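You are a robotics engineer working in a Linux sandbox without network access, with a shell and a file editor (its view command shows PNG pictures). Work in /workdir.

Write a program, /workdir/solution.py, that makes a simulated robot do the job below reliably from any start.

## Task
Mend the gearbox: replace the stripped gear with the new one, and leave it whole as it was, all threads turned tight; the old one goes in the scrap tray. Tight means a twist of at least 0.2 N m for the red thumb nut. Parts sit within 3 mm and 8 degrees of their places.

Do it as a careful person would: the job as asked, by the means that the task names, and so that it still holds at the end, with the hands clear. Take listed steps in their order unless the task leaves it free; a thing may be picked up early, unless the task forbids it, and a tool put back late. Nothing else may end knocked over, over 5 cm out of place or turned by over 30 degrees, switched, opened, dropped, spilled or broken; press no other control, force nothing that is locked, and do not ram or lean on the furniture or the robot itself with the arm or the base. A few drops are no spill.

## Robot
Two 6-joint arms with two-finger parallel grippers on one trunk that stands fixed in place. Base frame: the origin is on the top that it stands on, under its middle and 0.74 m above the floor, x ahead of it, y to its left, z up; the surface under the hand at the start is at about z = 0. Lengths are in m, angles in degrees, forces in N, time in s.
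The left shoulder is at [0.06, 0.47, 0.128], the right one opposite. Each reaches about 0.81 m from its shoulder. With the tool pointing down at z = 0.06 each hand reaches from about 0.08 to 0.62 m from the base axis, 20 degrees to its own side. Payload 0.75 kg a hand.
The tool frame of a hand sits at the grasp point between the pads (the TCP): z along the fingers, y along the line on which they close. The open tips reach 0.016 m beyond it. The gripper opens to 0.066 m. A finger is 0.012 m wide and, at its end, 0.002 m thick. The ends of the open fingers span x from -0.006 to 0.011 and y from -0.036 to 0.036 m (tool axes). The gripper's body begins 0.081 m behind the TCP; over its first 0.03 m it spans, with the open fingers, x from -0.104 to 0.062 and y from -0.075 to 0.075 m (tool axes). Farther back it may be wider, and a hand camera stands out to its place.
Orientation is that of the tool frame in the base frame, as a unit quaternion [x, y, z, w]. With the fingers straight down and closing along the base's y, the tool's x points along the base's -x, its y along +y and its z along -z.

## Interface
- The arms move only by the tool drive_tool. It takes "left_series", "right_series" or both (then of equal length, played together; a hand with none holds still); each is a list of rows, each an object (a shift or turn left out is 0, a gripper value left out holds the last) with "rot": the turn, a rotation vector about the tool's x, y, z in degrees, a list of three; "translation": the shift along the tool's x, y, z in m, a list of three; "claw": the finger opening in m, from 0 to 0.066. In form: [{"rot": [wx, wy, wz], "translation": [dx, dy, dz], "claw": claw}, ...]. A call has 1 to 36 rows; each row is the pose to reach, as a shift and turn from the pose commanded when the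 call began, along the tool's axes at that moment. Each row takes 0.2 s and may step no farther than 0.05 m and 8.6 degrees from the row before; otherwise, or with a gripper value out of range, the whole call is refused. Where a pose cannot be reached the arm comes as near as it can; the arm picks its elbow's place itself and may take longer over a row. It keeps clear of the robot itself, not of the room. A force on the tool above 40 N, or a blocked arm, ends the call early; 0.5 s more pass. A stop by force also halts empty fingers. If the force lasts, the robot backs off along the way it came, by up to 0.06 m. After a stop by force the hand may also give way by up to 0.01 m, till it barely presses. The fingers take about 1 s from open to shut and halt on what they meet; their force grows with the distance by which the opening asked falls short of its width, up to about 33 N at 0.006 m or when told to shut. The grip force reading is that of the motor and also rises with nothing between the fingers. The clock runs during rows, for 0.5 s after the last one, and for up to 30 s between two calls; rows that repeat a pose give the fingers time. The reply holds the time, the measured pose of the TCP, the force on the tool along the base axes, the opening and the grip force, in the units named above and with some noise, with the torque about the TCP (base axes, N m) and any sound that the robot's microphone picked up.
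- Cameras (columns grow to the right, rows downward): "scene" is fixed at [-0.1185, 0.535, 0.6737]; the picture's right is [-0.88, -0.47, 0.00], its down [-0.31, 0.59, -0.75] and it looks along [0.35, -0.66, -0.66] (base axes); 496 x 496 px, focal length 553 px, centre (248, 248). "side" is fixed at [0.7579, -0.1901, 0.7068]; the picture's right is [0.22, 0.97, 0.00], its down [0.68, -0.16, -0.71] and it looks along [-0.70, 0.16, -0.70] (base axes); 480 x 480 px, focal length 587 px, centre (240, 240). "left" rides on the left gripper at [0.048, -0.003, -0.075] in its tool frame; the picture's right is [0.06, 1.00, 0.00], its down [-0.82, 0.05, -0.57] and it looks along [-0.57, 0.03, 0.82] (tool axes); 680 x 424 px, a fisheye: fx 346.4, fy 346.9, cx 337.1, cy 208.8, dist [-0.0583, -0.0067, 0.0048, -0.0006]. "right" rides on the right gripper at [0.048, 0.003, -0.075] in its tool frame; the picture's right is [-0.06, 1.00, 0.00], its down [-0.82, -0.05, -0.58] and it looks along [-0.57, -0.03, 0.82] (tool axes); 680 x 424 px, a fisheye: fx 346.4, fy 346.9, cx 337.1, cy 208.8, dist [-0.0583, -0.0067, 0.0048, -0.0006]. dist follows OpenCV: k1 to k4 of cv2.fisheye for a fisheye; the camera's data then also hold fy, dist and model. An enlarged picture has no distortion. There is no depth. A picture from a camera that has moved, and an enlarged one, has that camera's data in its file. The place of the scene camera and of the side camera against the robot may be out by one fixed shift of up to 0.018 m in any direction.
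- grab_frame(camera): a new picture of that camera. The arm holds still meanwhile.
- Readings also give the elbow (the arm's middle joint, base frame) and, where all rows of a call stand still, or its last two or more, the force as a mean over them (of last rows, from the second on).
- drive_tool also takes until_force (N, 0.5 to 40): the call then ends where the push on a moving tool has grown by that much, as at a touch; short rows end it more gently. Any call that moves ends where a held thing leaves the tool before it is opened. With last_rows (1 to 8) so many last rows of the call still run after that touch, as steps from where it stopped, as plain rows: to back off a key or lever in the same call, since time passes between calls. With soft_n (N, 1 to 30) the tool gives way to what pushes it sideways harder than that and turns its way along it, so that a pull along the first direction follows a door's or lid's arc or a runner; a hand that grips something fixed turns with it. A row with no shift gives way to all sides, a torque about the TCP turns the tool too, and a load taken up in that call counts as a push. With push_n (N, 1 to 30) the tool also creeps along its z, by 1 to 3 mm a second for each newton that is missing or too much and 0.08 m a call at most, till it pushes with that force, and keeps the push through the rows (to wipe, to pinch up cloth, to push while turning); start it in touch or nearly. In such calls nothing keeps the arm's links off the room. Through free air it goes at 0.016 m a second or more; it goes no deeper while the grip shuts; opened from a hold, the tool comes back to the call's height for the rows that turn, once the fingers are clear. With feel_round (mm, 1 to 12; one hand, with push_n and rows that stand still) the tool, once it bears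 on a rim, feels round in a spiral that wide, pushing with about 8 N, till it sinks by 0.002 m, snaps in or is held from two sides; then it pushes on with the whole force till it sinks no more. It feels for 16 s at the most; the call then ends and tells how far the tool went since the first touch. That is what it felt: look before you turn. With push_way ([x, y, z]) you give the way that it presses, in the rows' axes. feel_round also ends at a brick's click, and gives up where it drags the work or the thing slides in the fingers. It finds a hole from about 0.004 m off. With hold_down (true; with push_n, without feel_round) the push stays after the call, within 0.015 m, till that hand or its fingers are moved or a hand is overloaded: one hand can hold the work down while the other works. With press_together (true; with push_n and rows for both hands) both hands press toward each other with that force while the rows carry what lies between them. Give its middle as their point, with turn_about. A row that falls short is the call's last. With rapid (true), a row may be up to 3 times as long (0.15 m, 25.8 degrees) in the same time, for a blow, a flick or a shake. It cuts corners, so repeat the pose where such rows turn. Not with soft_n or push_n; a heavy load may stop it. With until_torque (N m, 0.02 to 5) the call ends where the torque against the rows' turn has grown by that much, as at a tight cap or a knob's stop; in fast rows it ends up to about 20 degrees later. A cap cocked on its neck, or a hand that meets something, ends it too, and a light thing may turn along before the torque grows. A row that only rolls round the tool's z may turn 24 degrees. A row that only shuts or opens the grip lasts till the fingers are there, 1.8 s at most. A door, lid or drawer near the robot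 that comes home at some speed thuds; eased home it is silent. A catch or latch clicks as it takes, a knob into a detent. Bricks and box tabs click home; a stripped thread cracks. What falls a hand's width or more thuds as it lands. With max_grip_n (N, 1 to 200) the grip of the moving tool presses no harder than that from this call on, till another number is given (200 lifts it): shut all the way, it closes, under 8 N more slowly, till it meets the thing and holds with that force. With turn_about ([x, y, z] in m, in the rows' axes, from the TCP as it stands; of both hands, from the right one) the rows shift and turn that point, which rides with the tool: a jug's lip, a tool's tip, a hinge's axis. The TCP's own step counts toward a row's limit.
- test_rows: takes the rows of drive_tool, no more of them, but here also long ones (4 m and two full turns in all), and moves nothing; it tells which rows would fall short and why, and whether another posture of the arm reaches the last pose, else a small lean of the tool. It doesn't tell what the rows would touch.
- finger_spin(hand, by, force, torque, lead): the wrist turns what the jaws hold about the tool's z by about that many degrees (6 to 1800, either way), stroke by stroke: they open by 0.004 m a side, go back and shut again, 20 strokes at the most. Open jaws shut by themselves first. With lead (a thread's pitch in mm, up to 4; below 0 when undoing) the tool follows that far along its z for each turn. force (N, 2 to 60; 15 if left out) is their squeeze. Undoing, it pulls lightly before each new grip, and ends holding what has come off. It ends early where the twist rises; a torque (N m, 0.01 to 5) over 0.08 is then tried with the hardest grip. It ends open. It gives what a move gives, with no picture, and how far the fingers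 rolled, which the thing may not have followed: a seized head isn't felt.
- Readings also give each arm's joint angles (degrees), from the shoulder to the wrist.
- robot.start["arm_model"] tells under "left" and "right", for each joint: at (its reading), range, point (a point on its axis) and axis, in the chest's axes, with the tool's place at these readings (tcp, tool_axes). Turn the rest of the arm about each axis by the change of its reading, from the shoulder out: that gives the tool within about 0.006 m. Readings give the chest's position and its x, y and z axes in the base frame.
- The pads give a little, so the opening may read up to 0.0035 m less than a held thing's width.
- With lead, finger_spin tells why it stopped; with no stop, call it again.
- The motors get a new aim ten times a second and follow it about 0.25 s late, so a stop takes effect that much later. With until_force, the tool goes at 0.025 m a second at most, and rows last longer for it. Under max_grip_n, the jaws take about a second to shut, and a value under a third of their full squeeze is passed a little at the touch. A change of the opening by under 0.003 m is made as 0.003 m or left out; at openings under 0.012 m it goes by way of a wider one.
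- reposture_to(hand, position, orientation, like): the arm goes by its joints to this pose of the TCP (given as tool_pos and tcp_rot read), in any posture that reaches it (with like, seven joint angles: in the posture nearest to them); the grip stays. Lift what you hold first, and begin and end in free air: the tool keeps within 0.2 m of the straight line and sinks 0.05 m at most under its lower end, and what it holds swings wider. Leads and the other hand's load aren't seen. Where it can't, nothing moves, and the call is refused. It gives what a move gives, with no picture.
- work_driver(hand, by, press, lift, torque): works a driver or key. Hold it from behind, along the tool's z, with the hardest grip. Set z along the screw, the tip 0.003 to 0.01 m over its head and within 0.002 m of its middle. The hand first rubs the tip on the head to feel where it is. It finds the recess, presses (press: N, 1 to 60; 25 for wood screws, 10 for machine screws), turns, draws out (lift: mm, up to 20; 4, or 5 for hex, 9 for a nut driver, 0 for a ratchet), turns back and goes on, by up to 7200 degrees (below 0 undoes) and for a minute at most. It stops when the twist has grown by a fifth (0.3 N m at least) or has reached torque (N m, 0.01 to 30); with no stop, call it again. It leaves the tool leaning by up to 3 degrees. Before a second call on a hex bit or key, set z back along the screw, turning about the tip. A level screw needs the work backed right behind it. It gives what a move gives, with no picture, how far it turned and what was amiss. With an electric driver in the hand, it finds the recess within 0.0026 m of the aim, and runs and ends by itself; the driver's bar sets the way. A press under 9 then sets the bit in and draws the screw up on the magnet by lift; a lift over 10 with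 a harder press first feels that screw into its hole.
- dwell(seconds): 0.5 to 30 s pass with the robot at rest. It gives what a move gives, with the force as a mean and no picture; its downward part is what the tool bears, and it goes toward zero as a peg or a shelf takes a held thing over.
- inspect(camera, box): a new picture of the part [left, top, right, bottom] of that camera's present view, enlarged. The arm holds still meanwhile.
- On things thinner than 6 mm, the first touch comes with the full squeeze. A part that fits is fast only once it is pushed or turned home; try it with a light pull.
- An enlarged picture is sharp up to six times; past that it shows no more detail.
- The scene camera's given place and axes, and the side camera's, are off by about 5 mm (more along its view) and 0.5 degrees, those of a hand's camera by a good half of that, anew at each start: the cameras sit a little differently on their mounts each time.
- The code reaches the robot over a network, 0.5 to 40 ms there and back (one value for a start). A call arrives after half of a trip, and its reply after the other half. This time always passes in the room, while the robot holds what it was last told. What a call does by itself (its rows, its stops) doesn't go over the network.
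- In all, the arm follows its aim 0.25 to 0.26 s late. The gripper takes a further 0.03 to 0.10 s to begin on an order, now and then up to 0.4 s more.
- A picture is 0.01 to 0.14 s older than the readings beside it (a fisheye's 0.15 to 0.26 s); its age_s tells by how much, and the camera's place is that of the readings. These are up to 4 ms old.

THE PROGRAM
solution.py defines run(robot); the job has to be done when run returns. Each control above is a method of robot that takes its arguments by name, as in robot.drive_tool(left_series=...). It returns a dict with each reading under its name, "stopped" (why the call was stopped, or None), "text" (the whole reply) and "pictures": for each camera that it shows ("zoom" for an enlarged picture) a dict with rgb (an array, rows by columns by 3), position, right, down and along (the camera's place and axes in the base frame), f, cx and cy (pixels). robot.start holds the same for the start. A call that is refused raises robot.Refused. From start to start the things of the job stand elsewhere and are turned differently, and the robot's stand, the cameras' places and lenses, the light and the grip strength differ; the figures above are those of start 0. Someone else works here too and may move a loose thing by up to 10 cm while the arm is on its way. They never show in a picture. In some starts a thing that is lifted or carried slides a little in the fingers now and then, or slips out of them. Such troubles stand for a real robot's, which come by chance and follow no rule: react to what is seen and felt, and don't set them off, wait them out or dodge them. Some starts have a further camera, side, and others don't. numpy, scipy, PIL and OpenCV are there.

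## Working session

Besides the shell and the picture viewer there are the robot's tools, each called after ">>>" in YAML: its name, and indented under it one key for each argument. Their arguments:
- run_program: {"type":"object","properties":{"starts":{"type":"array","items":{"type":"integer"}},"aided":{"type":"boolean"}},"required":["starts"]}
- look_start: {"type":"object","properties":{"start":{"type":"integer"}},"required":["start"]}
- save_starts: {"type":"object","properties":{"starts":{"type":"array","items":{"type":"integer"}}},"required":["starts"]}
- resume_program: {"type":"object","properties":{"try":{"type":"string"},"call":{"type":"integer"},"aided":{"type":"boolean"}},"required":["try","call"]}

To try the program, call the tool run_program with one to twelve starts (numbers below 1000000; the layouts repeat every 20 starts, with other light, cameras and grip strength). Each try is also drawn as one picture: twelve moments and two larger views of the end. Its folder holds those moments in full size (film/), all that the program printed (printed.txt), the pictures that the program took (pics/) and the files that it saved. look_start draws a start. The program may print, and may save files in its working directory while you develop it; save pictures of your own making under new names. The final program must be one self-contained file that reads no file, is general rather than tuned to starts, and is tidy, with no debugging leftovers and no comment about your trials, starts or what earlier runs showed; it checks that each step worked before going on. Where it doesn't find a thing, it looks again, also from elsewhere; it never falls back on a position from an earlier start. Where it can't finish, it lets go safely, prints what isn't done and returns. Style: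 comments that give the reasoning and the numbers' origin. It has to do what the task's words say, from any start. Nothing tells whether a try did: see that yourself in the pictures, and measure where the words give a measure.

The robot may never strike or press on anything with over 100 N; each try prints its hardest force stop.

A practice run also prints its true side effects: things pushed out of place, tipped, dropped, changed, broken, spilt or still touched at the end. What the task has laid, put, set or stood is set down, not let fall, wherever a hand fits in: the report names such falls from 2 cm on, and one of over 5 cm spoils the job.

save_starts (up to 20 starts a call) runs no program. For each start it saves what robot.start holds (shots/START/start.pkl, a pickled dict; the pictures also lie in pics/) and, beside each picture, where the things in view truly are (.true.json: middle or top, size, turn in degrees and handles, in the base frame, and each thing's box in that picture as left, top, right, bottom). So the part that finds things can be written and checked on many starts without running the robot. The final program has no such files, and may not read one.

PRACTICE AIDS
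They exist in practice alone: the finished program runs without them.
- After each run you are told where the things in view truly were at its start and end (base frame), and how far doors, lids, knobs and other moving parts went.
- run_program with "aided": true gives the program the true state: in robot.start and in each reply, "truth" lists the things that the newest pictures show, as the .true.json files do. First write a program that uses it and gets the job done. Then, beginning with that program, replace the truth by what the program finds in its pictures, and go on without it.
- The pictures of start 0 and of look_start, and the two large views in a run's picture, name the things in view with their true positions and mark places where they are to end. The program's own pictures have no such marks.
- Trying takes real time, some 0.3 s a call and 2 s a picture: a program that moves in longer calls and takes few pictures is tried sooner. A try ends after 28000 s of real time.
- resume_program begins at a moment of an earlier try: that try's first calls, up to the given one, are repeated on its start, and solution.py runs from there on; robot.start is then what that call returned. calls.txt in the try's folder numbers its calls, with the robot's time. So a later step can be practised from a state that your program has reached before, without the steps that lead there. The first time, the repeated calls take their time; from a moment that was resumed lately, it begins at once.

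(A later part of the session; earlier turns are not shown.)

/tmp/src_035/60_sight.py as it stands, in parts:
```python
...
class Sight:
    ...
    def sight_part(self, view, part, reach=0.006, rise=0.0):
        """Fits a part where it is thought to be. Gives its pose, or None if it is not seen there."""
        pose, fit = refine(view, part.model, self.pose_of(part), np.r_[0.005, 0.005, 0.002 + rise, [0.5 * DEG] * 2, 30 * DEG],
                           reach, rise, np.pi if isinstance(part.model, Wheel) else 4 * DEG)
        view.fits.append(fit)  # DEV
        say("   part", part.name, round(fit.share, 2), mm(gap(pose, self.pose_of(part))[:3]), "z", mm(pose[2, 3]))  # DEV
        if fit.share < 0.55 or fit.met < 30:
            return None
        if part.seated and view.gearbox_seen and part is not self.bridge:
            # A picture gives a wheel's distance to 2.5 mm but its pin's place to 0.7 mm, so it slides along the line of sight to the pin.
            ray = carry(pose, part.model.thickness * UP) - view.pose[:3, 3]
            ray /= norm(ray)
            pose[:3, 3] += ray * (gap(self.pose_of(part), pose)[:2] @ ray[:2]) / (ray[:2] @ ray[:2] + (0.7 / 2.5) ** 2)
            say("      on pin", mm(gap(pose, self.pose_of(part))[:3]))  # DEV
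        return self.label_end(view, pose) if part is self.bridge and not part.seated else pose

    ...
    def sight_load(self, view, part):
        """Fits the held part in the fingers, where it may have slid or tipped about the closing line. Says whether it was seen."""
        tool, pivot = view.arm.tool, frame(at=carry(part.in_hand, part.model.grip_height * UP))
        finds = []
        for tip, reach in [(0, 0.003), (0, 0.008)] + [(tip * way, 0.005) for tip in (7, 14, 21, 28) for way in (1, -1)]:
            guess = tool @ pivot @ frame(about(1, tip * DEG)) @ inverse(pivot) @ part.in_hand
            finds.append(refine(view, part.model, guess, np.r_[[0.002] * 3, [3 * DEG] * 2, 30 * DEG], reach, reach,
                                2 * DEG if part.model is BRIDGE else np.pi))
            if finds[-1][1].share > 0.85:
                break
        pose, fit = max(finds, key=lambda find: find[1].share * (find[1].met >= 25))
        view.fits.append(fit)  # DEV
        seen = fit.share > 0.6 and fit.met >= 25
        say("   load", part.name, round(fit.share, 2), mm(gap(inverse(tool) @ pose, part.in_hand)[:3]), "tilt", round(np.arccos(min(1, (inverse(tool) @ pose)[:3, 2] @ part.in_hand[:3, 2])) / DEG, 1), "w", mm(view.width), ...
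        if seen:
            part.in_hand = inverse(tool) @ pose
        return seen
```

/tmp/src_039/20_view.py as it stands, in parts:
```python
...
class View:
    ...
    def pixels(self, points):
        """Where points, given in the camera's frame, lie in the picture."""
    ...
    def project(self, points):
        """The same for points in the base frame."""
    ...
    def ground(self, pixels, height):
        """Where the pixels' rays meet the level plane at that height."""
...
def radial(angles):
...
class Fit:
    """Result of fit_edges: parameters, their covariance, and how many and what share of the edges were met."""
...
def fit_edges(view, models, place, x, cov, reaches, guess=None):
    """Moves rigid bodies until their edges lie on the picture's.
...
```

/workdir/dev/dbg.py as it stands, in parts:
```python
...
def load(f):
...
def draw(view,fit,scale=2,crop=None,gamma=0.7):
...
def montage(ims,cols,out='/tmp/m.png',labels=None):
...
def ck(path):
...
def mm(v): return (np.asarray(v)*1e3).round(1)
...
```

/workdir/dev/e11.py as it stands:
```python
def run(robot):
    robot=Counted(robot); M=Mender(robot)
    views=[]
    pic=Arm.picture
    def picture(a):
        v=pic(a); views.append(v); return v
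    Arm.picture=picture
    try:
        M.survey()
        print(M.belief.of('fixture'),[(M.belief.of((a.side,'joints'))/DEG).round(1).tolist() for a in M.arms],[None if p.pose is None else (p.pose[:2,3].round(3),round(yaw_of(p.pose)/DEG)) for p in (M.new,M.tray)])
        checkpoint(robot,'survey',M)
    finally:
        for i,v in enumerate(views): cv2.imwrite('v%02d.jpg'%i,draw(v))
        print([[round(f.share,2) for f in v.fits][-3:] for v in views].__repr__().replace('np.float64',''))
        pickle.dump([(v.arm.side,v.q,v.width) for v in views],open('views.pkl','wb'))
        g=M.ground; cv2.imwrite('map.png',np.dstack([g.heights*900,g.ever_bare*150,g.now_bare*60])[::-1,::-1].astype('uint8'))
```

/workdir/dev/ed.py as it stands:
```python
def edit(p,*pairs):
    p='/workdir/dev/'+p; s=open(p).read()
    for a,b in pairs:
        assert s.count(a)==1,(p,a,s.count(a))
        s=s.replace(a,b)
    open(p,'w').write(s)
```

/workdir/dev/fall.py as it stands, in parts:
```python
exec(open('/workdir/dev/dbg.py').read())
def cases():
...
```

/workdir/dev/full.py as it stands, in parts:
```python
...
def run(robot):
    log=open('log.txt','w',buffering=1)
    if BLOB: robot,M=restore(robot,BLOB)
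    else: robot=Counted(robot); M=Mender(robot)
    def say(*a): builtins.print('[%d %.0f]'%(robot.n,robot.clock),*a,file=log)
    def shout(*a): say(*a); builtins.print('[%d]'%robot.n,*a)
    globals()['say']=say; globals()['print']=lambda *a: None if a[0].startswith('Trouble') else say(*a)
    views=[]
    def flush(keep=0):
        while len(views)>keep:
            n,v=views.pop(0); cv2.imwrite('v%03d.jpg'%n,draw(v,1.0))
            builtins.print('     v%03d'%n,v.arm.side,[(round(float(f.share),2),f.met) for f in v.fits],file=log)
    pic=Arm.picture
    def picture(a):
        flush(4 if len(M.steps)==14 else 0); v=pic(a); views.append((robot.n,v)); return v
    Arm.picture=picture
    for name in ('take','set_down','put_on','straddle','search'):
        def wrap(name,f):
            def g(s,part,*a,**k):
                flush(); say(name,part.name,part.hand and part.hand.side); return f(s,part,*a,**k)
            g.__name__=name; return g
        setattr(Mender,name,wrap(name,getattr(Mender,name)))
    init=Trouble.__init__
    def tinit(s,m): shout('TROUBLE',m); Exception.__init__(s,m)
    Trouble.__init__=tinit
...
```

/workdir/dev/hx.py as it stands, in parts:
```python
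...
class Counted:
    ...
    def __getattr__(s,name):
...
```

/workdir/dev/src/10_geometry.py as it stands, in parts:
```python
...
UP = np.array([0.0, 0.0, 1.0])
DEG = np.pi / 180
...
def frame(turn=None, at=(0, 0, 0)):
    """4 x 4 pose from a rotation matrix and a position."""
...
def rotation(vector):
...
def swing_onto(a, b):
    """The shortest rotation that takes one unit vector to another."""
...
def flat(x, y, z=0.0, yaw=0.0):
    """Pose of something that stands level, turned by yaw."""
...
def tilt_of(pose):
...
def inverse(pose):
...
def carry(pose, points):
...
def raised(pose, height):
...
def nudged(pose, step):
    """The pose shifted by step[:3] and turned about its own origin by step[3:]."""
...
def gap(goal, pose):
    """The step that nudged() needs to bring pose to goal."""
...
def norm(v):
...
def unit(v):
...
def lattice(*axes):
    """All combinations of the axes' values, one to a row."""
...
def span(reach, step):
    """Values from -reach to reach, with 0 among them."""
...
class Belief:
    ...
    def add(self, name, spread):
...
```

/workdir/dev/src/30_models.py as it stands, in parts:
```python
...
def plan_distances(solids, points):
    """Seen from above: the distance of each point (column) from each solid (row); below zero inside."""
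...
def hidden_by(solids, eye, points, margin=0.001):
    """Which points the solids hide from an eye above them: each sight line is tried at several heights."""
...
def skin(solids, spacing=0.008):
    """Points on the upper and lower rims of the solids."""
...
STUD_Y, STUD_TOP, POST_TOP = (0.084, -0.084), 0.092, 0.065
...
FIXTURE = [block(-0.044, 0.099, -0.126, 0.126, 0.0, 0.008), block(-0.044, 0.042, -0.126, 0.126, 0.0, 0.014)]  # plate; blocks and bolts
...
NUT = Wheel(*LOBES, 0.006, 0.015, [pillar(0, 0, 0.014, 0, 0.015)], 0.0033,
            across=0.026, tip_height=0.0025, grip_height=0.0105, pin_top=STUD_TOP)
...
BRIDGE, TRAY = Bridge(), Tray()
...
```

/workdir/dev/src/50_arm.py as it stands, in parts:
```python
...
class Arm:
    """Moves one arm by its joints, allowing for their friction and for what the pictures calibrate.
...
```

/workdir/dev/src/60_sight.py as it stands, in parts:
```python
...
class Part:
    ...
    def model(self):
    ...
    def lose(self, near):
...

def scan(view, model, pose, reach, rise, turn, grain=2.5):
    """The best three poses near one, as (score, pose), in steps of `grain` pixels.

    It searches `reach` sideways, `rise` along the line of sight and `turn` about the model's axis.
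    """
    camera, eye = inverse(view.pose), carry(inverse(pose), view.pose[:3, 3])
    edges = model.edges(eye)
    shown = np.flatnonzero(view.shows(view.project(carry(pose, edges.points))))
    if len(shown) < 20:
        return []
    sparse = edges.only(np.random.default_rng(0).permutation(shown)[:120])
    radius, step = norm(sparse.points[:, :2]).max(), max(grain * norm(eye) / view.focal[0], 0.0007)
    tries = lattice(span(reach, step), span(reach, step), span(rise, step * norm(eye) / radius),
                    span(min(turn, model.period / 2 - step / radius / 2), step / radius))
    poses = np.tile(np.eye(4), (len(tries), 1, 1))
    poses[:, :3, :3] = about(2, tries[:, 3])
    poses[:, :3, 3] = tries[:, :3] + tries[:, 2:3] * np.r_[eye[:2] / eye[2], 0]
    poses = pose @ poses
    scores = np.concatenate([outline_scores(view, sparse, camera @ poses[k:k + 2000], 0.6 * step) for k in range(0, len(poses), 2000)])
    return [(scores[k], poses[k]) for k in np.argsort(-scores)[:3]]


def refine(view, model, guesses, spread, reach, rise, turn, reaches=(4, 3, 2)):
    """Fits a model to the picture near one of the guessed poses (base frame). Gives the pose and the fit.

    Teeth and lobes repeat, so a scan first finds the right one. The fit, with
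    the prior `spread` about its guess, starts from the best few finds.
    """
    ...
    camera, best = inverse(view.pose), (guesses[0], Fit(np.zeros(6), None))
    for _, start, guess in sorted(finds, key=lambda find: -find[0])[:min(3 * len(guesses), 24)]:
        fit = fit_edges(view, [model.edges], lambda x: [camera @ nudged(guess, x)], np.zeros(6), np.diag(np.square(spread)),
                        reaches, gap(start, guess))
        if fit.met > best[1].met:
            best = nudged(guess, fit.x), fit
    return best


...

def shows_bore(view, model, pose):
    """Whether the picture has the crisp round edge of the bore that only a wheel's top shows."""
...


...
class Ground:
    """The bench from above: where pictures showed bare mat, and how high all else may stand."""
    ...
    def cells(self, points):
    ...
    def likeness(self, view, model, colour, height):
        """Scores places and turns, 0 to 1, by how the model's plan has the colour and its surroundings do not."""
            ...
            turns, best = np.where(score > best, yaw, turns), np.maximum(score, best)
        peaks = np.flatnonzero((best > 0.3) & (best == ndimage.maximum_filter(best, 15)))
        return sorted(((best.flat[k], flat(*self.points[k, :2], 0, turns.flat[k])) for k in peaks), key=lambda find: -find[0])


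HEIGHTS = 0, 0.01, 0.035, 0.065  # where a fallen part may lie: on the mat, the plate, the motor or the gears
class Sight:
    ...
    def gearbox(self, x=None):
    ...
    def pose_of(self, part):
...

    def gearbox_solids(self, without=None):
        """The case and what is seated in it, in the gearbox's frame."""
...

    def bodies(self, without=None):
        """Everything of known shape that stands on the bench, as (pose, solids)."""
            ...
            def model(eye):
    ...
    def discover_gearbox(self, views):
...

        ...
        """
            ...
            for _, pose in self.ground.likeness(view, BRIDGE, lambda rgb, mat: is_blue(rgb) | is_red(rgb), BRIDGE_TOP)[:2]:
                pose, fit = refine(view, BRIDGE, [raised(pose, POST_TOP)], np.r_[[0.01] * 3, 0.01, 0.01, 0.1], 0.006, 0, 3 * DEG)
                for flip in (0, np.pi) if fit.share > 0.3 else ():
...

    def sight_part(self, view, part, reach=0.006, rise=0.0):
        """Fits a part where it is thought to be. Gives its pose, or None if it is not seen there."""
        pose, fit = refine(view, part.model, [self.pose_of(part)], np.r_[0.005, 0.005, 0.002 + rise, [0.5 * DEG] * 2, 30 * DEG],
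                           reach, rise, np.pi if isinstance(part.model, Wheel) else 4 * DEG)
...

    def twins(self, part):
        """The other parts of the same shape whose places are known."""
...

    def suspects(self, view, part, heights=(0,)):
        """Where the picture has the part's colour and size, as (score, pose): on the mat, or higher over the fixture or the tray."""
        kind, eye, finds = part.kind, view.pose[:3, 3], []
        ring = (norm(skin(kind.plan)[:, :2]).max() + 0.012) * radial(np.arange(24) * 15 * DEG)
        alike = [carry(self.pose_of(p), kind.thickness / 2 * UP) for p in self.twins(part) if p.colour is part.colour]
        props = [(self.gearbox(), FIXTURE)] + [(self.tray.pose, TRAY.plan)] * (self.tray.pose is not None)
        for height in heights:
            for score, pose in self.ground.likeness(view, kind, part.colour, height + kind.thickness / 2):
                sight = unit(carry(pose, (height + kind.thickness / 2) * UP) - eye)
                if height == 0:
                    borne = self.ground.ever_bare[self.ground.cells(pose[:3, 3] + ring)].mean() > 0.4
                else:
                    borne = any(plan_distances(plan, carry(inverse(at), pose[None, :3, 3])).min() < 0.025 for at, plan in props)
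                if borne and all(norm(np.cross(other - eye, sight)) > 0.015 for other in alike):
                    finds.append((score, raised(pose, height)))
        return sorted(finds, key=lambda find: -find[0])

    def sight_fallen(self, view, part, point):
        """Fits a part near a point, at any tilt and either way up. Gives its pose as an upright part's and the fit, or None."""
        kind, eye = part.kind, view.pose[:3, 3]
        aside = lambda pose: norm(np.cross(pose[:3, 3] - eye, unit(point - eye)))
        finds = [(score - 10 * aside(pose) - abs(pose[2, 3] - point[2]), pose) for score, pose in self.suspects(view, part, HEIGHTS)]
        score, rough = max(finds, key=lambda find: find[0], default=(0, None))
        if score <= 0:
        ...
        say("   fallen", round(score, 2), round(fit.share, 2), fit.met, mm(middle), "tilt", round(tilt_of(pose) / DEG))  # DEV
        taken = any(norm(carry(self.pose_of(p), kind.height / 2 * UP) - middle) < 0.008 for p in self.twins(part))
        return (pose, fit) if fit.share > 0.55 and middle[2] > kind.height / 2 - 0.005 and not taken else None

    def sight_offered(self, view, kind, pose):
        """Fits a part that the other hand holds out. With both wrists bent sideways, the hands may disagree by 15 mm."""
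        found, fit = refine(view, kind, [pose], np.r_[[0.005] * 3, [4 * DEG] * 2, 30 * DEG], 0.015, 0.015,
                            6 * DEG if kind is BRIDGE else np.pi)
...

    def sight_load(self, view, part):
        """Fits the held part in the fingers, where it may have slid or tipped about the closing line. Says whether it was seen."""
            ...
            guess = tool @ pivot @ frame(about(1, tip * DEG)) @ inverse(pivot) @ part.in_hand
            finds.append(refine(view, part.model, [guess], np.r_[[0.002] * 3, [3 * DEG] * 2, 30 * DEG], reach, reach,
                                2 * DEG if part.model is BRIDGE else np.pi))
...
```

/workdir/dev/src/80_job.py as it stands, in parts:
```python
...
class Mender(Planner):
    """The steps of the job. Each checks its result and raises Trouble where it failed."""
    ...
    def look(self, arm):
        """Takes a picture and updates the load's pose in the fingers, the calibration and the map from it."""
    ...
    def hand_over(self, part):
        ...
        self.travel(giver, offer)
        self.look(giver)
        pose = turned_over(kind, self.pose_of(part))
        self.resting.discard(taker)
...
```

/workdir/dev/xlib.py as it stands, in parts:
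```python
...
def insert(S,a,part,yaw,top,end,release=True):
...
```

```bash
cd /workdir/dev; cat > /tmp/e.py <<'E'
import sys; sys.path.insert(0,'/workdir/dev')
from ed import edit
edit('src/60_sight.py',
('''    the prior `spread` about its guess, starts from the best few finds.''','''    the prior `spread` about its guess (in the model's axes), starts from the best few finds.'''),
('''        fit = fit_edges(view, [model.edges], lambda x: [camera @ nudged(guess, x)], np.zeros(6), np.diag(np.square(spread)),
                        reaches, gap(start, guess))
        if fit.met > best[1].met:
            best = nudged(guess, fit.x), fit
''','''        fit = fit_edges(view, [model.edges], lambda x: [camera @ guess @ nudged(frame(), x)], np.zeros(6),
                        np.diag(np.square(spread)), reaches, gap(inverse(guess) @ start, frame()))
        if fit.met > best[1].met:
            best = guess @ nudged(frame(), fit.x), fit
'''))
edit('src/80_job.py',('''        self.look(giver)
''','''        self.sight_load(giver.picture(), part)
'''))
edit('full.py',('''    views=[]
''','''    views=[]
    if globals().get('sabotage'): sabotage(robot,M,say)
'''),("'straddle','search'):","'straddle','search','hand_over'):"),("if len(M.steps)==14 else 0)","if len(M.steps)==14 else 0)"))
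E
python3 /tmp/e.py
cat > sab.py <<'E'
class Sab(Counted):
    """practice only: opens the claw in the course of a crossing"""
    armed=None
    def drive_tool(s,**k):
        key=next(iter(k)); rows=k[key]
        if s.armed is not None and len(rows)>6:
            n=int(s.armed*(len(rows)-4)); s.armed=None
            rows=[dict(r) for r in rows[:n+3]]; rows[n]['claw']=0.066
            Counted.__getattr__(s,'drive_tool')(**{key:rows})
            out=Counted.__getattr__(s,'drive_tool')(**{key:[{'claw':0.0}]}); out['stopped']='slip'; return out
        return Counted.__getattr__(s,'drive_tool')(**k)
def sabotage(robot,M,say):
    import builtins
    robot.__class__=Sab; done=set()
    rng=np.random.default_rng(SEED+int(1e4*abs(robot.start['left_tool_pos'][0]+robot.start['right_tool_pos'][1])))
    follow=Arm.follow
    def f(a,path,touching=False,**k):
        if not touching and len(path)>5 and M.load(a) and len(M.steps) not in done:
            done.add(len(M.steps))
            if rng.uniform()<CHANCE: robot.armed=rng.uniform(0.1,0.8)
        out=follow(a,path,touching,**k); robot.armed=None; return out
    Arm.follow=f
    ex=Mender.examine
    def examine(s,part,lead):
        ok=ex(s,part,lead)
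        name='thumb nut' if part.kind is NUT else part.name
        ts=sorted((t for t in robot.truth if name in t['name'] and 'centre' in t),key=lambda t:norm(np.array(t['centre'][:2])-lead[:2,3]))
        m=part.name[:3]+' lead %s'%mm(carry(inverse(s.gearbox()),lead[:3,3])).round()
        if ts: m+=' true %s t%d'%(mm(carry(inverse(s.gearbox()),ts[0]['centre'])).round(),ts[0]['tilt'])
        if ok: m+=' seen %s t%d %s'%(mm(carry(inverse(s.gearbox())@part.pose,part.model.height/2*UP)).round(),tilt_of(part.pose)/DEG,'UPT'*int(part.upturned))
        say('EXAMINE',m); return ok
    Mender.examine=examine
E
cat > mksab.sh <<'E'
#!/bin/bash
# mksab.sh chance seed [ck]
(echo "CHANCE=$1; SEED=$2"; cat /workdir/dev/sab.py /workdir/dev/full.py) > /tmp/sabfull.py; /workdir/dev/build.sh /tmp/sabfull.py $3
E
chmod +x mksab.sh; grep "CK 0[13]" ../runs/035_start42/log.txt; ./mksab.sh 1 0 /workdir/runs/035_start42/ck_03.pkl
export OMP_NUM_THREADS=1 OPENBLAS_NUM_THREADS=1; cat > /tmp/a.py <<'E'
exec(open('/workdir/dev/fall.py').read())
M=ck('/workdir/runs/035_start42/ck_03.pkl'); par=int(sys.argv[1])
for k,d in enumerate(cases()):
    if k%2!=par or d['id'] not in ('037.0','037.4','037.5','037.6','037.7','037.8','038.1','038.3'): continue
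    M.gearbox=lambda x=None: d['gearbox']; M.ground.ever_bare[:]=True
    for p in M.parts: p.hand=None; p.seated,p.pose=d['others'][p.name]
    part=[p for p in M.parts if p.name==d['name']][0]; part.lose(d['near']); at=np.array(d['truth']['centre'])
    print(d['id'],d['name'],mm(at),d['truth']['tilt'],[(round(s,2),int(1e3*norm(p[:2,3]-at[:2])),p[2,3].item()) for s,p in M.suspects(d['views'][0],part,HEIGHTS)[:8]])
    for v in d['views'][1:]:
        t=time.time(); print('  ',M.sight_fallen(v,part,at+(0.01,0.01,-0.01)) is not None,'%.0fs'%(time.time()-t))
E
(timeout 500 python3 /tmp/a.py 0 > /tmp/o0 2>&1 &  timeout 500 python3 /tmp/a.py 1 > /tmp/o1 2>&1; wait); cat /tmp/o0 /tmp/o1 | sed 's/np.float64//g'
```

```text
[40 70] CK 01 call 40 t 69.7
[166 377] CK 03 call 166 t 376.9
037.0 first nut [253.  91.   8.] 0 [((1.0), 4, 0.0), ((1.0), 7, 0.0), ((1.0), 7, 0.0), ((1.0), 7, 0.0), ((1.0), 9, 0.0), ((1.0), 6, 0.01), ((1.0), 4, 0.01), ((1.0), 5, 0.01)]
   fallen 0.89 0.92 104 [256.8  89.3   8.9] tilt 1
   True 2s
   fallen 0.9 0.96 108 [258.4  89.3   7.3] tilt 1
   True 2s
   fallen 0.87 1.0 114 [258.7  90.1   8.4] tilt 1
   True 2s
037.4 second nut [ 225. -219.    8.] 180 [((0.97), 5, 0.0), ((0.76), 466, 0.0), ((0.76), 436, 0.0), ((0.76), 443, 0.0), ((0.72), 22, 0.065), ((0.72), 23, 0.065), ((0.66), 307, 0.065), ((0.64), 334, 0.035)]
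   fallen 0.91 0.95 74 [ 230.5 -219.9    8.2] tilt 179
   True 4s
   fallen 0.91 0.96 75 [ 230.8 -220.     8.9] tilt 179
   True 3s
   fallen 0.91 0.92 72 [ 230.6 -219.5    7.9] tilt 180
   True 4s
037.6 output gear [ 273. -103.   22.] 143 [((0.65), 177, 0.0), ((0.57), 176, 0.0), ((0.57), 170, 0.01), ((0.53), 152, 0.035), ((0.5), 141, 0.0), ((0.49), 104, 0.065), ((0.48), 125, 0.035), ((0.46), 144, 0.01)]
   False 0s
   fallen 0.55 0.97 162 [ 278.8 -104.3   21.8] tilt 143
   True 4s
   fallen 0.33 0.96 161 [ 278.9 -104.    22.2] tilt 143
   True 3s
037.8 new gear [ 319. -198.   11.] 0 [((0.59), 4, 0.01), ((0.59), 6, 0.0), ((0.56), 8, 0.035), ((0.54), 77, 0.0), ((0.47), 221, 0.065), ((0.45), 95, 0.0), ((0.44), 24, 0.065), ((0.44), 239, 0.0)]
   fallen 0.81 0.95 169 [ 324.4 -199.6   11.3] tilt 0
   True 2s
   fallen 0.83 0.98 182 [ 324.5 -199.7   10.3] tilt 0
   True 2s
   fallen 0.77 0.98 180 [ 324.7 -199.7   10.6] tilt 0
   True 2s
038.1 first nut [242.  19.   8.] 180 [((0.63), 401, 0.0), ((0.62), 281, 0.0), ((0.62), 271, 0.01), ((0.62), 245, 0.035), ((0.62), 214, 0.065), ((0.61), 253, 0.01), ((0.61), 398, 0.0), ((0.61), 398, 0.0)]
   fallen 0.88 0.46 37 [244.   16.9   5.6] tilt 137
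   False 3s
   fallen 0.87 0.43 32 [246.6  15.1   8.5] tilt 143
   False 3s
   fallen 0.89 0.56 43 [244.8  17.8   9.4] tilt 176
   True 3s
038.3 second nut [ 228. -248.    8.] 180 [((0.58), 346, 0.065), ((0.58), 376, 0.035), ((0.56), 402, 0.01), ((0.55), 412, 0.0), ((0.54), 440, 0.035), ((0.54), 386, 0.01), ((0.53), 396, 0.0), ((0.52), 490, 0.0)]
   fallen 0.89 0.54 42 [ 229.5 -249.8    6.3] tilt 176
   False 3s
   fallen 0.87 0.52 41 [ 227.4 -249.7    8.8] tilt 176
   False 3s
   fallen 0.89 0.7 55 [ 227.9 -249.2    9. ] tilt 178
   True 3s
037.5 bridge [ 105. -124.    5.] 180 [((0.9), 8, 0.0), ((0.43), 377, 0.0), ((0.39), 406, 0.0), ((0.39), 407, 0.0), ((0.39), 407, 0.0), ((0.39), 407, 0.0), ((0.39), 410, 0.0), ((0.39), 410, 0.0)]
   False 46s
   False 39s
   fallen 0.8 0.82 141 [ 107.4 -129.5   -1.5] tilt 168
   False 39s
037.7 middle gear [202. -58.  81.] 36 [((0.74), 16, 0.035), ((0.72), 4, 0.065), ((0.59), 24, 0.01), ((0.56), 21, 0.0), ((0.48), 99, 0.065), ((0.46), 109, 0.035), ((0.44), 357, 0.0), ((0.42), 120, 0.01)]
   fallen 0.39 0.89 148 [207.6 -59.3  80.7] tilt 36
   True 2s
   fallen 0.62 0.97 155 [207.6 -58.7  80.5] tilt 36
   True 2s
   fallen 0.76 0.63 106 [207.5 -59.9  81. ] tilt 34
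   True 2s
```

```bash
cd /workdir/dev; cat > /tmp/e.py <<'E'
import sys; sys.path.insert(0,'/workdir/dev')
from ed import edit
edit('src/60_sight.py',
('''        peaks = np.flatnonzero((best > 0.3)''','''        best = 0.9 * best + 0.1 * ndimage.gaussian_filter(best, 2)  # so that a flat top peaks in its middle
        peaks = np.flatnonzero((best > 0.3)'''))
s=open('/workdir/dev/src/60_sight.py').read()
a=s.index('    def twins('); b=s.index('    def sight_fallen')
s=s[:a]+'''    def suspects(self, view, part, heights=(0,)):
        """Where the picture has the part's colour and size, best first, as (score, pose).

        It may lie on the mat, or higher up on the fixture or the tray, but not
        behind something known or where another part has the same colour.
        """
        kind, eye, finds = part.kind, view.pose[:3, 3], []
        ring = (norm(skin(kind.plan)[:, :2]).max() + 0.012) * radial(np.arange(24) * 15 * DEG)
        props = [(self.gearbox(), FIXTURE)] + [(self.tray.pose, TRAY.plan)] * (self.tray.pose is not None)
        alike = [(self.pose_of(p), p.model.plan) for p in self.others(part) if p.colour is part.colour]
        meets = lambda bodies, point: any(hidden_by(solids, *carry(inverse(at), [eye, point])[:, None])[0] for at, solids in bodies)
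        for height in heights:
            for score, pose in self.ground.likeness(view, kind, part.colour, height + kind.thickness / 2):
                point = carry(pose, (height + kind.thickness / 2) * UP)
                if height == 0:
                    borne = self.ground.ever_bare[self.ground.cells(point + ring)].mean() > 0.4
                else:
                    borne = any(plan_distances(plan, carry(inverse(at), [point])).min() < 0.025 for at, plan in props)
                if borne and not meets(self.bodies(part), point) and not meets(alike, view.ground(view.project(point), 0)):
                    finds.append((score, raised(pose, height)))
        return sorted(finds, key=lambda find: -find[0])

'''+s[b:]
open('/workdir/dev/src/60_sight.py','w').write(s)
edit('src/60_sight.py',
('''    def gearbox_solids(self''','''    def others(self, part):
        """The other parts whose places are known."""
        return [p for p in self.parts if p is not part and self.pose_of(p) is not None]

    def gearbox_solids(self'''),
('''for p in self.twins(part))''','''for p in self.others(part))'''),
('''hidden_by(solids, *carry(inverse(at), [eye, point])[:, None])[0]''','''hidden_by(solids, carry(inverse(at), eye), carry(inverse(at), [point]))[0]'''))
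E
python3 /tmp/e.py
export OMP_NUM_THREADS=1 OPENBLAS_NUM_THREADS=1; cat > /tmp/a.py <<'E'
exec(open('/workdir/dev/fall.py').read())
g=Ground(); ims=[]
for k,d in enumerate(cases()):
    if d['id'] not in ('038.1','038.3'): continue
    at=np.array(d['truth']['centre']); model=NUT.upturned
    for v in d['views'][1:]:
        p0,f0=refine(v,model,[flat(*at[:2],0)],np.r_[0.005,0.005,0.002,[1*DEG]*2,0.5],0.01,0,np.pi)
        rough=min((p for s,p in g.likeness(v,NUT,is_red,0.0075)),key=lambda p:norm(p[:2,3]-at[:2]))
        rough=raised(rough,0.0075); centre=rough[:3,3]; sink=flat(0,0,-0.0045)
        facing = swing_onto(UP, unit(v.pose[:3, 3] - centre))
        turns = [facing @ rotation(tilt) for tilt in DEG * lattice(span(63, 9), span(63, 9), [0]) if norm(tilt) < 64 * DEG]
        for grain in (5,3.5):
          t=time.time()
          finds = sorted((find for turn in turns for find in scan(v, model, frame(turn, centre) @ sink, 0.008,0.012,0, grain=grain)[:1]),key=lambda f:-f[0])
          pose,fit=refine(v,model,[p for _,p in finds[:30]],np.r_[[0.01] * 3, [5 * DEG] * 3],0.001, 0.004, np.pi, (6, 4, 3, 2))
          print(d['id'],'%.2f'%f0.share,f0.met,mm(rough[:3,3]-p0[:3,3]),[(round(float(s),2),round(tilt_of(p)/DEG)) for s,p in finds[:6]],min(k for k,(s,p) in enumerate(finds) if tilt_of(p)<8*DEG),'%.2f'%fit.share,fit.met,round(tilt_of(pose)/DEG),'%.1fs'%(time.time()-t))
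        x,y=v.project(at).astype(int); ims+=[draw(v,f,1.8,(x-70,y-70,x+70,y+70)) for f in (f0,fit)]
montage(ims,6)
E
timeout 500 python3 /tmp/a.py
```

```text
038.1 0.98 84 [0.8 0.7 6.9] [(0.55, 33), (0.54, 24), (0.53, 31), (0.52, 22), (0.52, 41), (0.51, 36)] 18 0.48 36 24 1.2s
038.1 0.98 84 [0.8 0.7 6.9] [(0.47, 41), (0.47, 33), (0.47, 41), (0.46, 32), (0.46, 40), (0.45, 24)] 30 0.47 37 43 2.3s
038.1 0.95 83 [ 0.6 -1.7  7.4] [(0.53, 40), (0.52, 35), (0.52, 26), (0.51, 20), (0.51, 14), (0.5, 22)] 21 0.42 32 37 1.5s
038.1 0.95 83 [ 0.6 -1.7  7.4] [(0.47, 26), (0.47, 20), (0.46, 40), (0.45, 33), (0.45, 27), (0.44, 34)] 23 0.42 32 37 2.6s
038.1 0.99 78 [0.7 0.4 7. ] [(0.51, 33), (0.51, 38), (0.5, 45), (0.5, 29), (0.49, 41), (0.49, 26)] 38 0.41 26 49 1.4s
038.1 0.99 78 [0.7 0.4 7. ] [(0.44, 45), (0.44, 49), (0.44, 41), (0.43, 53), (0.43, 33), (0.43, 38)] 20 0.54 42 4 2.5s
038.3 0.96 74 [-0.6 -0.3  6.9] [(0.54, 31), (0.53, 33), (0.52, 24), (0.52, 49), (0.52, 22), (0.51, 5)] 5 0.55 43 2 1.7s
038.3 0.96 74 [-0.6 -0.3  6.9] [(0.47, 31), (0.47, 33), (0.47, 41), (0.47, 40), (0.46, 50), (0.45, 49)] 10 0.55 43 2 2.7s
038.3 0.96 75 [ 0.1 -0.5  6.7] [(0.49, 38), (0.48, 33), (0.48, 33), (0.48, 52), (0.48, 48), (0.48, 45)] 13 0.70 53 2 1.7s
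038.3 0.96 75 [ 0.1 -0.5  6.7] [(0.45, 28), (0.43, 38), (0.43, 45), (0.43, 36), (0.43, 26), (0.43, 20)] 7 0.72 55 2 2.6s
038.3 0.99 76 [-0.3  2.2  6.6] [(0.5, 43), (0.49, 35), (0.49, 51), (0.49, 48), (0.49, 48), (0.48, 40)] 14 0.72 57 2 1.6s
038.3 0.99 76 [-0.3  2.2  6.6] [(0.44, 29), (0.44, 38), (0.44, 43), (0.43, 47), (0.43, 35), (0.43, 51)] 7 0.71 56 2 2.7s
```

View /tmp/m.png

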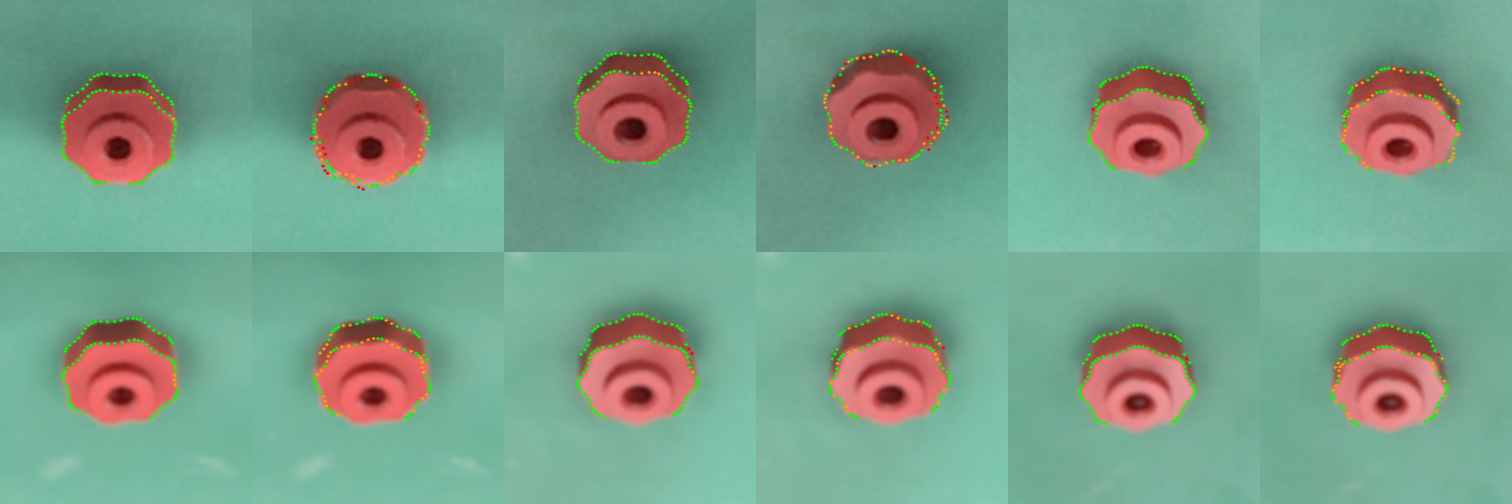

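```bash
cd /workdir/dev; cat > /tmp/e.py <<'E'
import sys; sys.path.insert(0,'/workdir/dev')
from ed import edit
s=open('/workdir/dev/src/60_sight.py').read()
a=s.index('def refine('); b=s.index('def shows_bore')
s=s[:a]+'''def refine(view, model, guess, spread, reach, rise, turn, rough=False):
    """Fits a model to the picture near a guessed pose (base frame). Gives the pose and the fit.

    Teeth and lobes repeat, so a scan first finds the right one. The fit, with
    the prior `spread` about the guess (in the model's axes), starts from the
    scan's best few finds, or from the best of a coarse one if it may be `rough`.
    """
    grain, tries, reaches = (4.5, 1, (8, 4, 3)) if rough else (2.5, 3, (4, 3, 2))
    seen = inverse(view.pose) @ guess
    fits = [fit_edges(view, [model.edges], lambda x: [seen @ nudged(frame(), x)], np.zeros(6), np.diag(np.square(spread)),
                      reaches, gap(inverse(guess) @ start, frame())) for start in scan(view, model, guess, reach, rise, turn, grain)[:tries]]
    fit = max(fits, key=lambda fit: fit.met, default=Fit(np.zeros(6), None))
    return guess @ nudged(frame(), fit.x), fit


def refine_tilted(view, model, rough):
    """Fits a model whose middle is near a rough pose, at any tilt that a fall may leave it in."""
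    centre, sink = rough[:3, 3], flat(0, 0, -(model.foot + model.thickness) / 2)
    if model is BRIDGE:
        # It may lean on the tray or the case by an end or a side.
        turns = [rough[:3, :3] @ rotation(tilt) for tilt in DEG * lattice(span(24, 8), span(25, 25), [0])]
        reach, rise, turn = 0.01, 0.025, 5 * DEG
    else:
        # Every axis from which the eye still sees the wheel's face well.
        facing = swing_onto(UP, unit(view.pose[:3, 3] - centre))
        turns = [facing @ rotation(tilt) for tilt in DEG * lattice(span(60, 12), span(60, 12), [0]) if norm(tilt) < 64 * DEG]
        reach, rise, turn = 0.007, 0.012, np.pi
    spread, merit = np.r_[[0.01] * 3, [8 * DEG] * 2, 30 * DEG], lambda find: find[1].met * find[1].share
    finds = [refine(view, model, frame(tilt, centre) @ sink, spread, reach, rise, turn, True) for tilt in turns]
    return max((refine(view, model, pose, spread, 0.002, 0.004, turn) for pose, _ in sorted(finds, key=merit)[-6:]), key=merit)


'''+s[b:]
open('/workdir/dev/src/60_sight.py','w').write(s)
edit('src/60_sight.py',
('''def scan(view, model, pose, reach, rise, turn, grain=2.5):
    """The best three poses near one, as (score, pose), in steps of `grain` pixels.
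''','''def scan(view, model, pose, reach, rise, turn, grain):
    """Poses near one, in steps of `grain` pixels, with those first whose outline the picture shows best.
'''),
('''    return [(scores[k], poses[k]) for k in np.argsort(-scores)[:3]]''','''    return poses[np.argsort(-scores)]'''),
('[raised(pose, POST_TOP)]','raised(pose, POST_TOP)'),
('[self.pose_of(part)], np.r_','self.pose_of(part), np.r_'),
('refine(view, kind, [pose],','refine(view, kind, pose,'),
('part.model, [guess],','part.model, guess,'))
E
python3 /tmp/e.py
export OMP_NUM_THREADS=1 OPENBLAS_NUM_THREADS=1; cat > /tmp/a.py <<'E'
exec(open('/workdir/dev/fall.py').read())
par=int(sys.argv[1]); ims=[]
for k,d in enumerate(d for d in cases() if d['id'] in sys.argv[2:]):
    if k%2!=par: continue
    M=ck('/workdir/runs/%s/ck_03.pkl'%{'037':'035_start42','038':'033_start33','039':'035_start58'}[d['id'][:3]])
    M.gearbox=lambda x=None: d['gearbox']
    for p in M.parts: p.hand=None; p.seated,p.pose=d['others'][p.name]
    part=[p for p in M.parts if p.name==d['name']][0]; part.lose(d['near']); at=np.array(d['truth']['centre'])
    t=time.time()
    print(d['id'],d['name'],mm(at),d['truth']['tilt'],[(round(float(s),2),int(1e3*norm(p[:2,3]-at[:2])),p[2,3].item()) for s,p in M.suspects(d['views'][0],part,HEIGHTS)[:8]],'%.0fs'%(time.time()-t))
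    for v in d['views'][1:]:
        t=time.time(); print('  ',M.sight_fallen(v,part,at+(0.01,0.01,-0.01)) is not None,'%.0fs'%(time.time()-t)); ims.append(draw(v,v.fits,0.8))
montage(ims,3,out='/tmp/m%d.png'%par)
E
L="037.0 037.4 037.5 037.6 037.7 037.8 038.1 038.3 039.3"; (timeout 550 python3 /tmp/a.py 0 $L > /tmp/o0 2>&1 &  timeout 550 python3 /tmp/a.py 1 $L > /tmp/o1 2>&1; wait); cat /tmp/o0 /tmp/o1 | sed 's/np.float64//g'
```

```text
037.0 first nut [253.  91.   8.] 0 [(0.98, 7, 0.0), (0.98, 4, 0.01), (0.97, 10, 0.035), (0.88, 24, 0.065), (0.33, 146, 0.065), (0.32, 156, 0.035), (0.32, 163, 0.01), (0.3, 51, 0.0)] 0s
   fallen 0.87 0.9 102 [256.9  89.3   8.8] tilt 1
   True 8s
   fallen 0.87 0.94 106 [258.8  89.    7.9] tilt 1
   True 8s
   fallen 0.83 0.99 114 [258.6  90.1   8.3] tilt 1
   True 8s
037.5 bridge [ 105. -124.    5.] 180 [(0.89, 8, 0.0), (0.37, 357, 0.0), (0.37, 364, 0.0), (0.36, 351, 0.0)] 3s
   False 29s
   False 25s
   fallen 0.78 0.78 134 [ 107.5 -129.9   -1.6] tilt 168
   False 28s
037.7 middle gear [202. -58.  81.] 36 [(0.48, 99, 0.065), (0.45, 109, 0.035), (0.42, 120, 0.01), (0.37, 76, 0.01), (0.36, 75, 0.01), (0.34, 72, 0.035), (0.32, 61, 0.035), (0.31, 129, 0.01)] 0s
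   fallen 0.38 0.89 148 [207.6 -59.3  80.7] tilt 36
   True 4s
   fallen 0.27 0.33 63 [194.5 -38.4  60.1] tilt 73
   False 3s
   fallen 0.45 0.83 143 [207.3 -59.5  80.4] tilt 36
   True 3s
038.1 first nut [242.  19.   8.] 180 [(0.33, 132, 0.065), (0.32, 183, 0.0)] 0s
   False 0s
   fallen 0.83 0.99 84 [244.7  16.5   8.3] tilt 178
   True 12s
   fallen 0.86 0.99 78 [244.3  17.2   8.2] tilt 179
   True 11s
039.3 second nut [ 326. -180.    8.] 180 [(0.91, 1, 0.0), (0.33, 171, 0.065), (0.33, 176, 0.035), (0.32, 183, 0.01)] 0s
   fallen 0.86 0.94 73 [ 324.8 -180.9    8.9] tilt 179
   True 12s
   fallen 0.84 1.0 77 [ 325.6 -180.9    8.8] tilt 179
   True 11s
   fallen 0.84 0.97 76 [ 325.4 -180.8    8.3] tilt 179
   True 12s
037.4 second nut [ 225. -219.    8.] 180 [(0.94, 5, 0.0), (0.7, 22, 0.065), (0.33, 174, 0.065), (0.32, 185, 0.035), (0.32, 193, 0.01)] 0s
   fallen 0.87 0.95 76 [ 230.5 -219.8    8.2] tilt 179
   True 13s
   fallen 0.88 0.99 76 [ 230.8 -220.     8.8] tilt 178
   True 14s
   fallen 0.88 0.96 76 [ 230.5 -219.5    7.8] tilt 180
   True 13s
037.6 output gear [ 273. -103.   22.] 143 [(0.64, 177, 0.0), (0.56, 170, 0.01), (0.53, 152, 0.035), (0.48, 104, 0.065), (0.42, 136, 0.065), (0.4, 77, 0.065), (0.36, 24, 0.01), (0.33, 65, 0.035)] 0s
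   False 0s
   fallen 0.54 0.98 163 [ 278.7 -104.2   21.7] tilt 143
   True 8s
   fallen 0.31 0.97 164 [ 278.9 -104.    22.2] tilt 143
   True 7s
037.8 new gear [ 319. -198.   11.] 0 [(0.58, 4, 0.01), (0.58, 6, 0.0), (0.54, 8, 0.035), (0.46, 221, 0.065), (0.43, 24, 0.065), (0.4, 132, 0.065), (0.39, 142, 0.01), (0.37, 137, 0.035)] 0s
   fallen 0.8 0.95 168 [ 324.3 -199.6   11.4] tilt 0
   True 4s
   fallen 0.81 0.98 182 [ 324.5 -199.8   10.5] tilt 0
   True 4s
   fallen 0.77 0.98 181 [ 324.7 -199.7   10.7] tilt 0
   True 4s
038.3 second nut [ 228. -248.    8.] 180 [(0.33, 241, 0.065), (0.32, 255, 0.035), (0.32, 162, 0.0), (0.31, 265, 0.01)] 0s
   fallen 0.85 0.99 76 [ 227.9 -249.7    8.3] tilt 179
   True 12s
   fallen 0.83 0.96 76 [ 227.5 -249.8    8.7] tilt 179
   True 12s
   fallen 0.85 0.99 77 [ 227.8 -249.5    8.7] tilt 179
   True 11s
```

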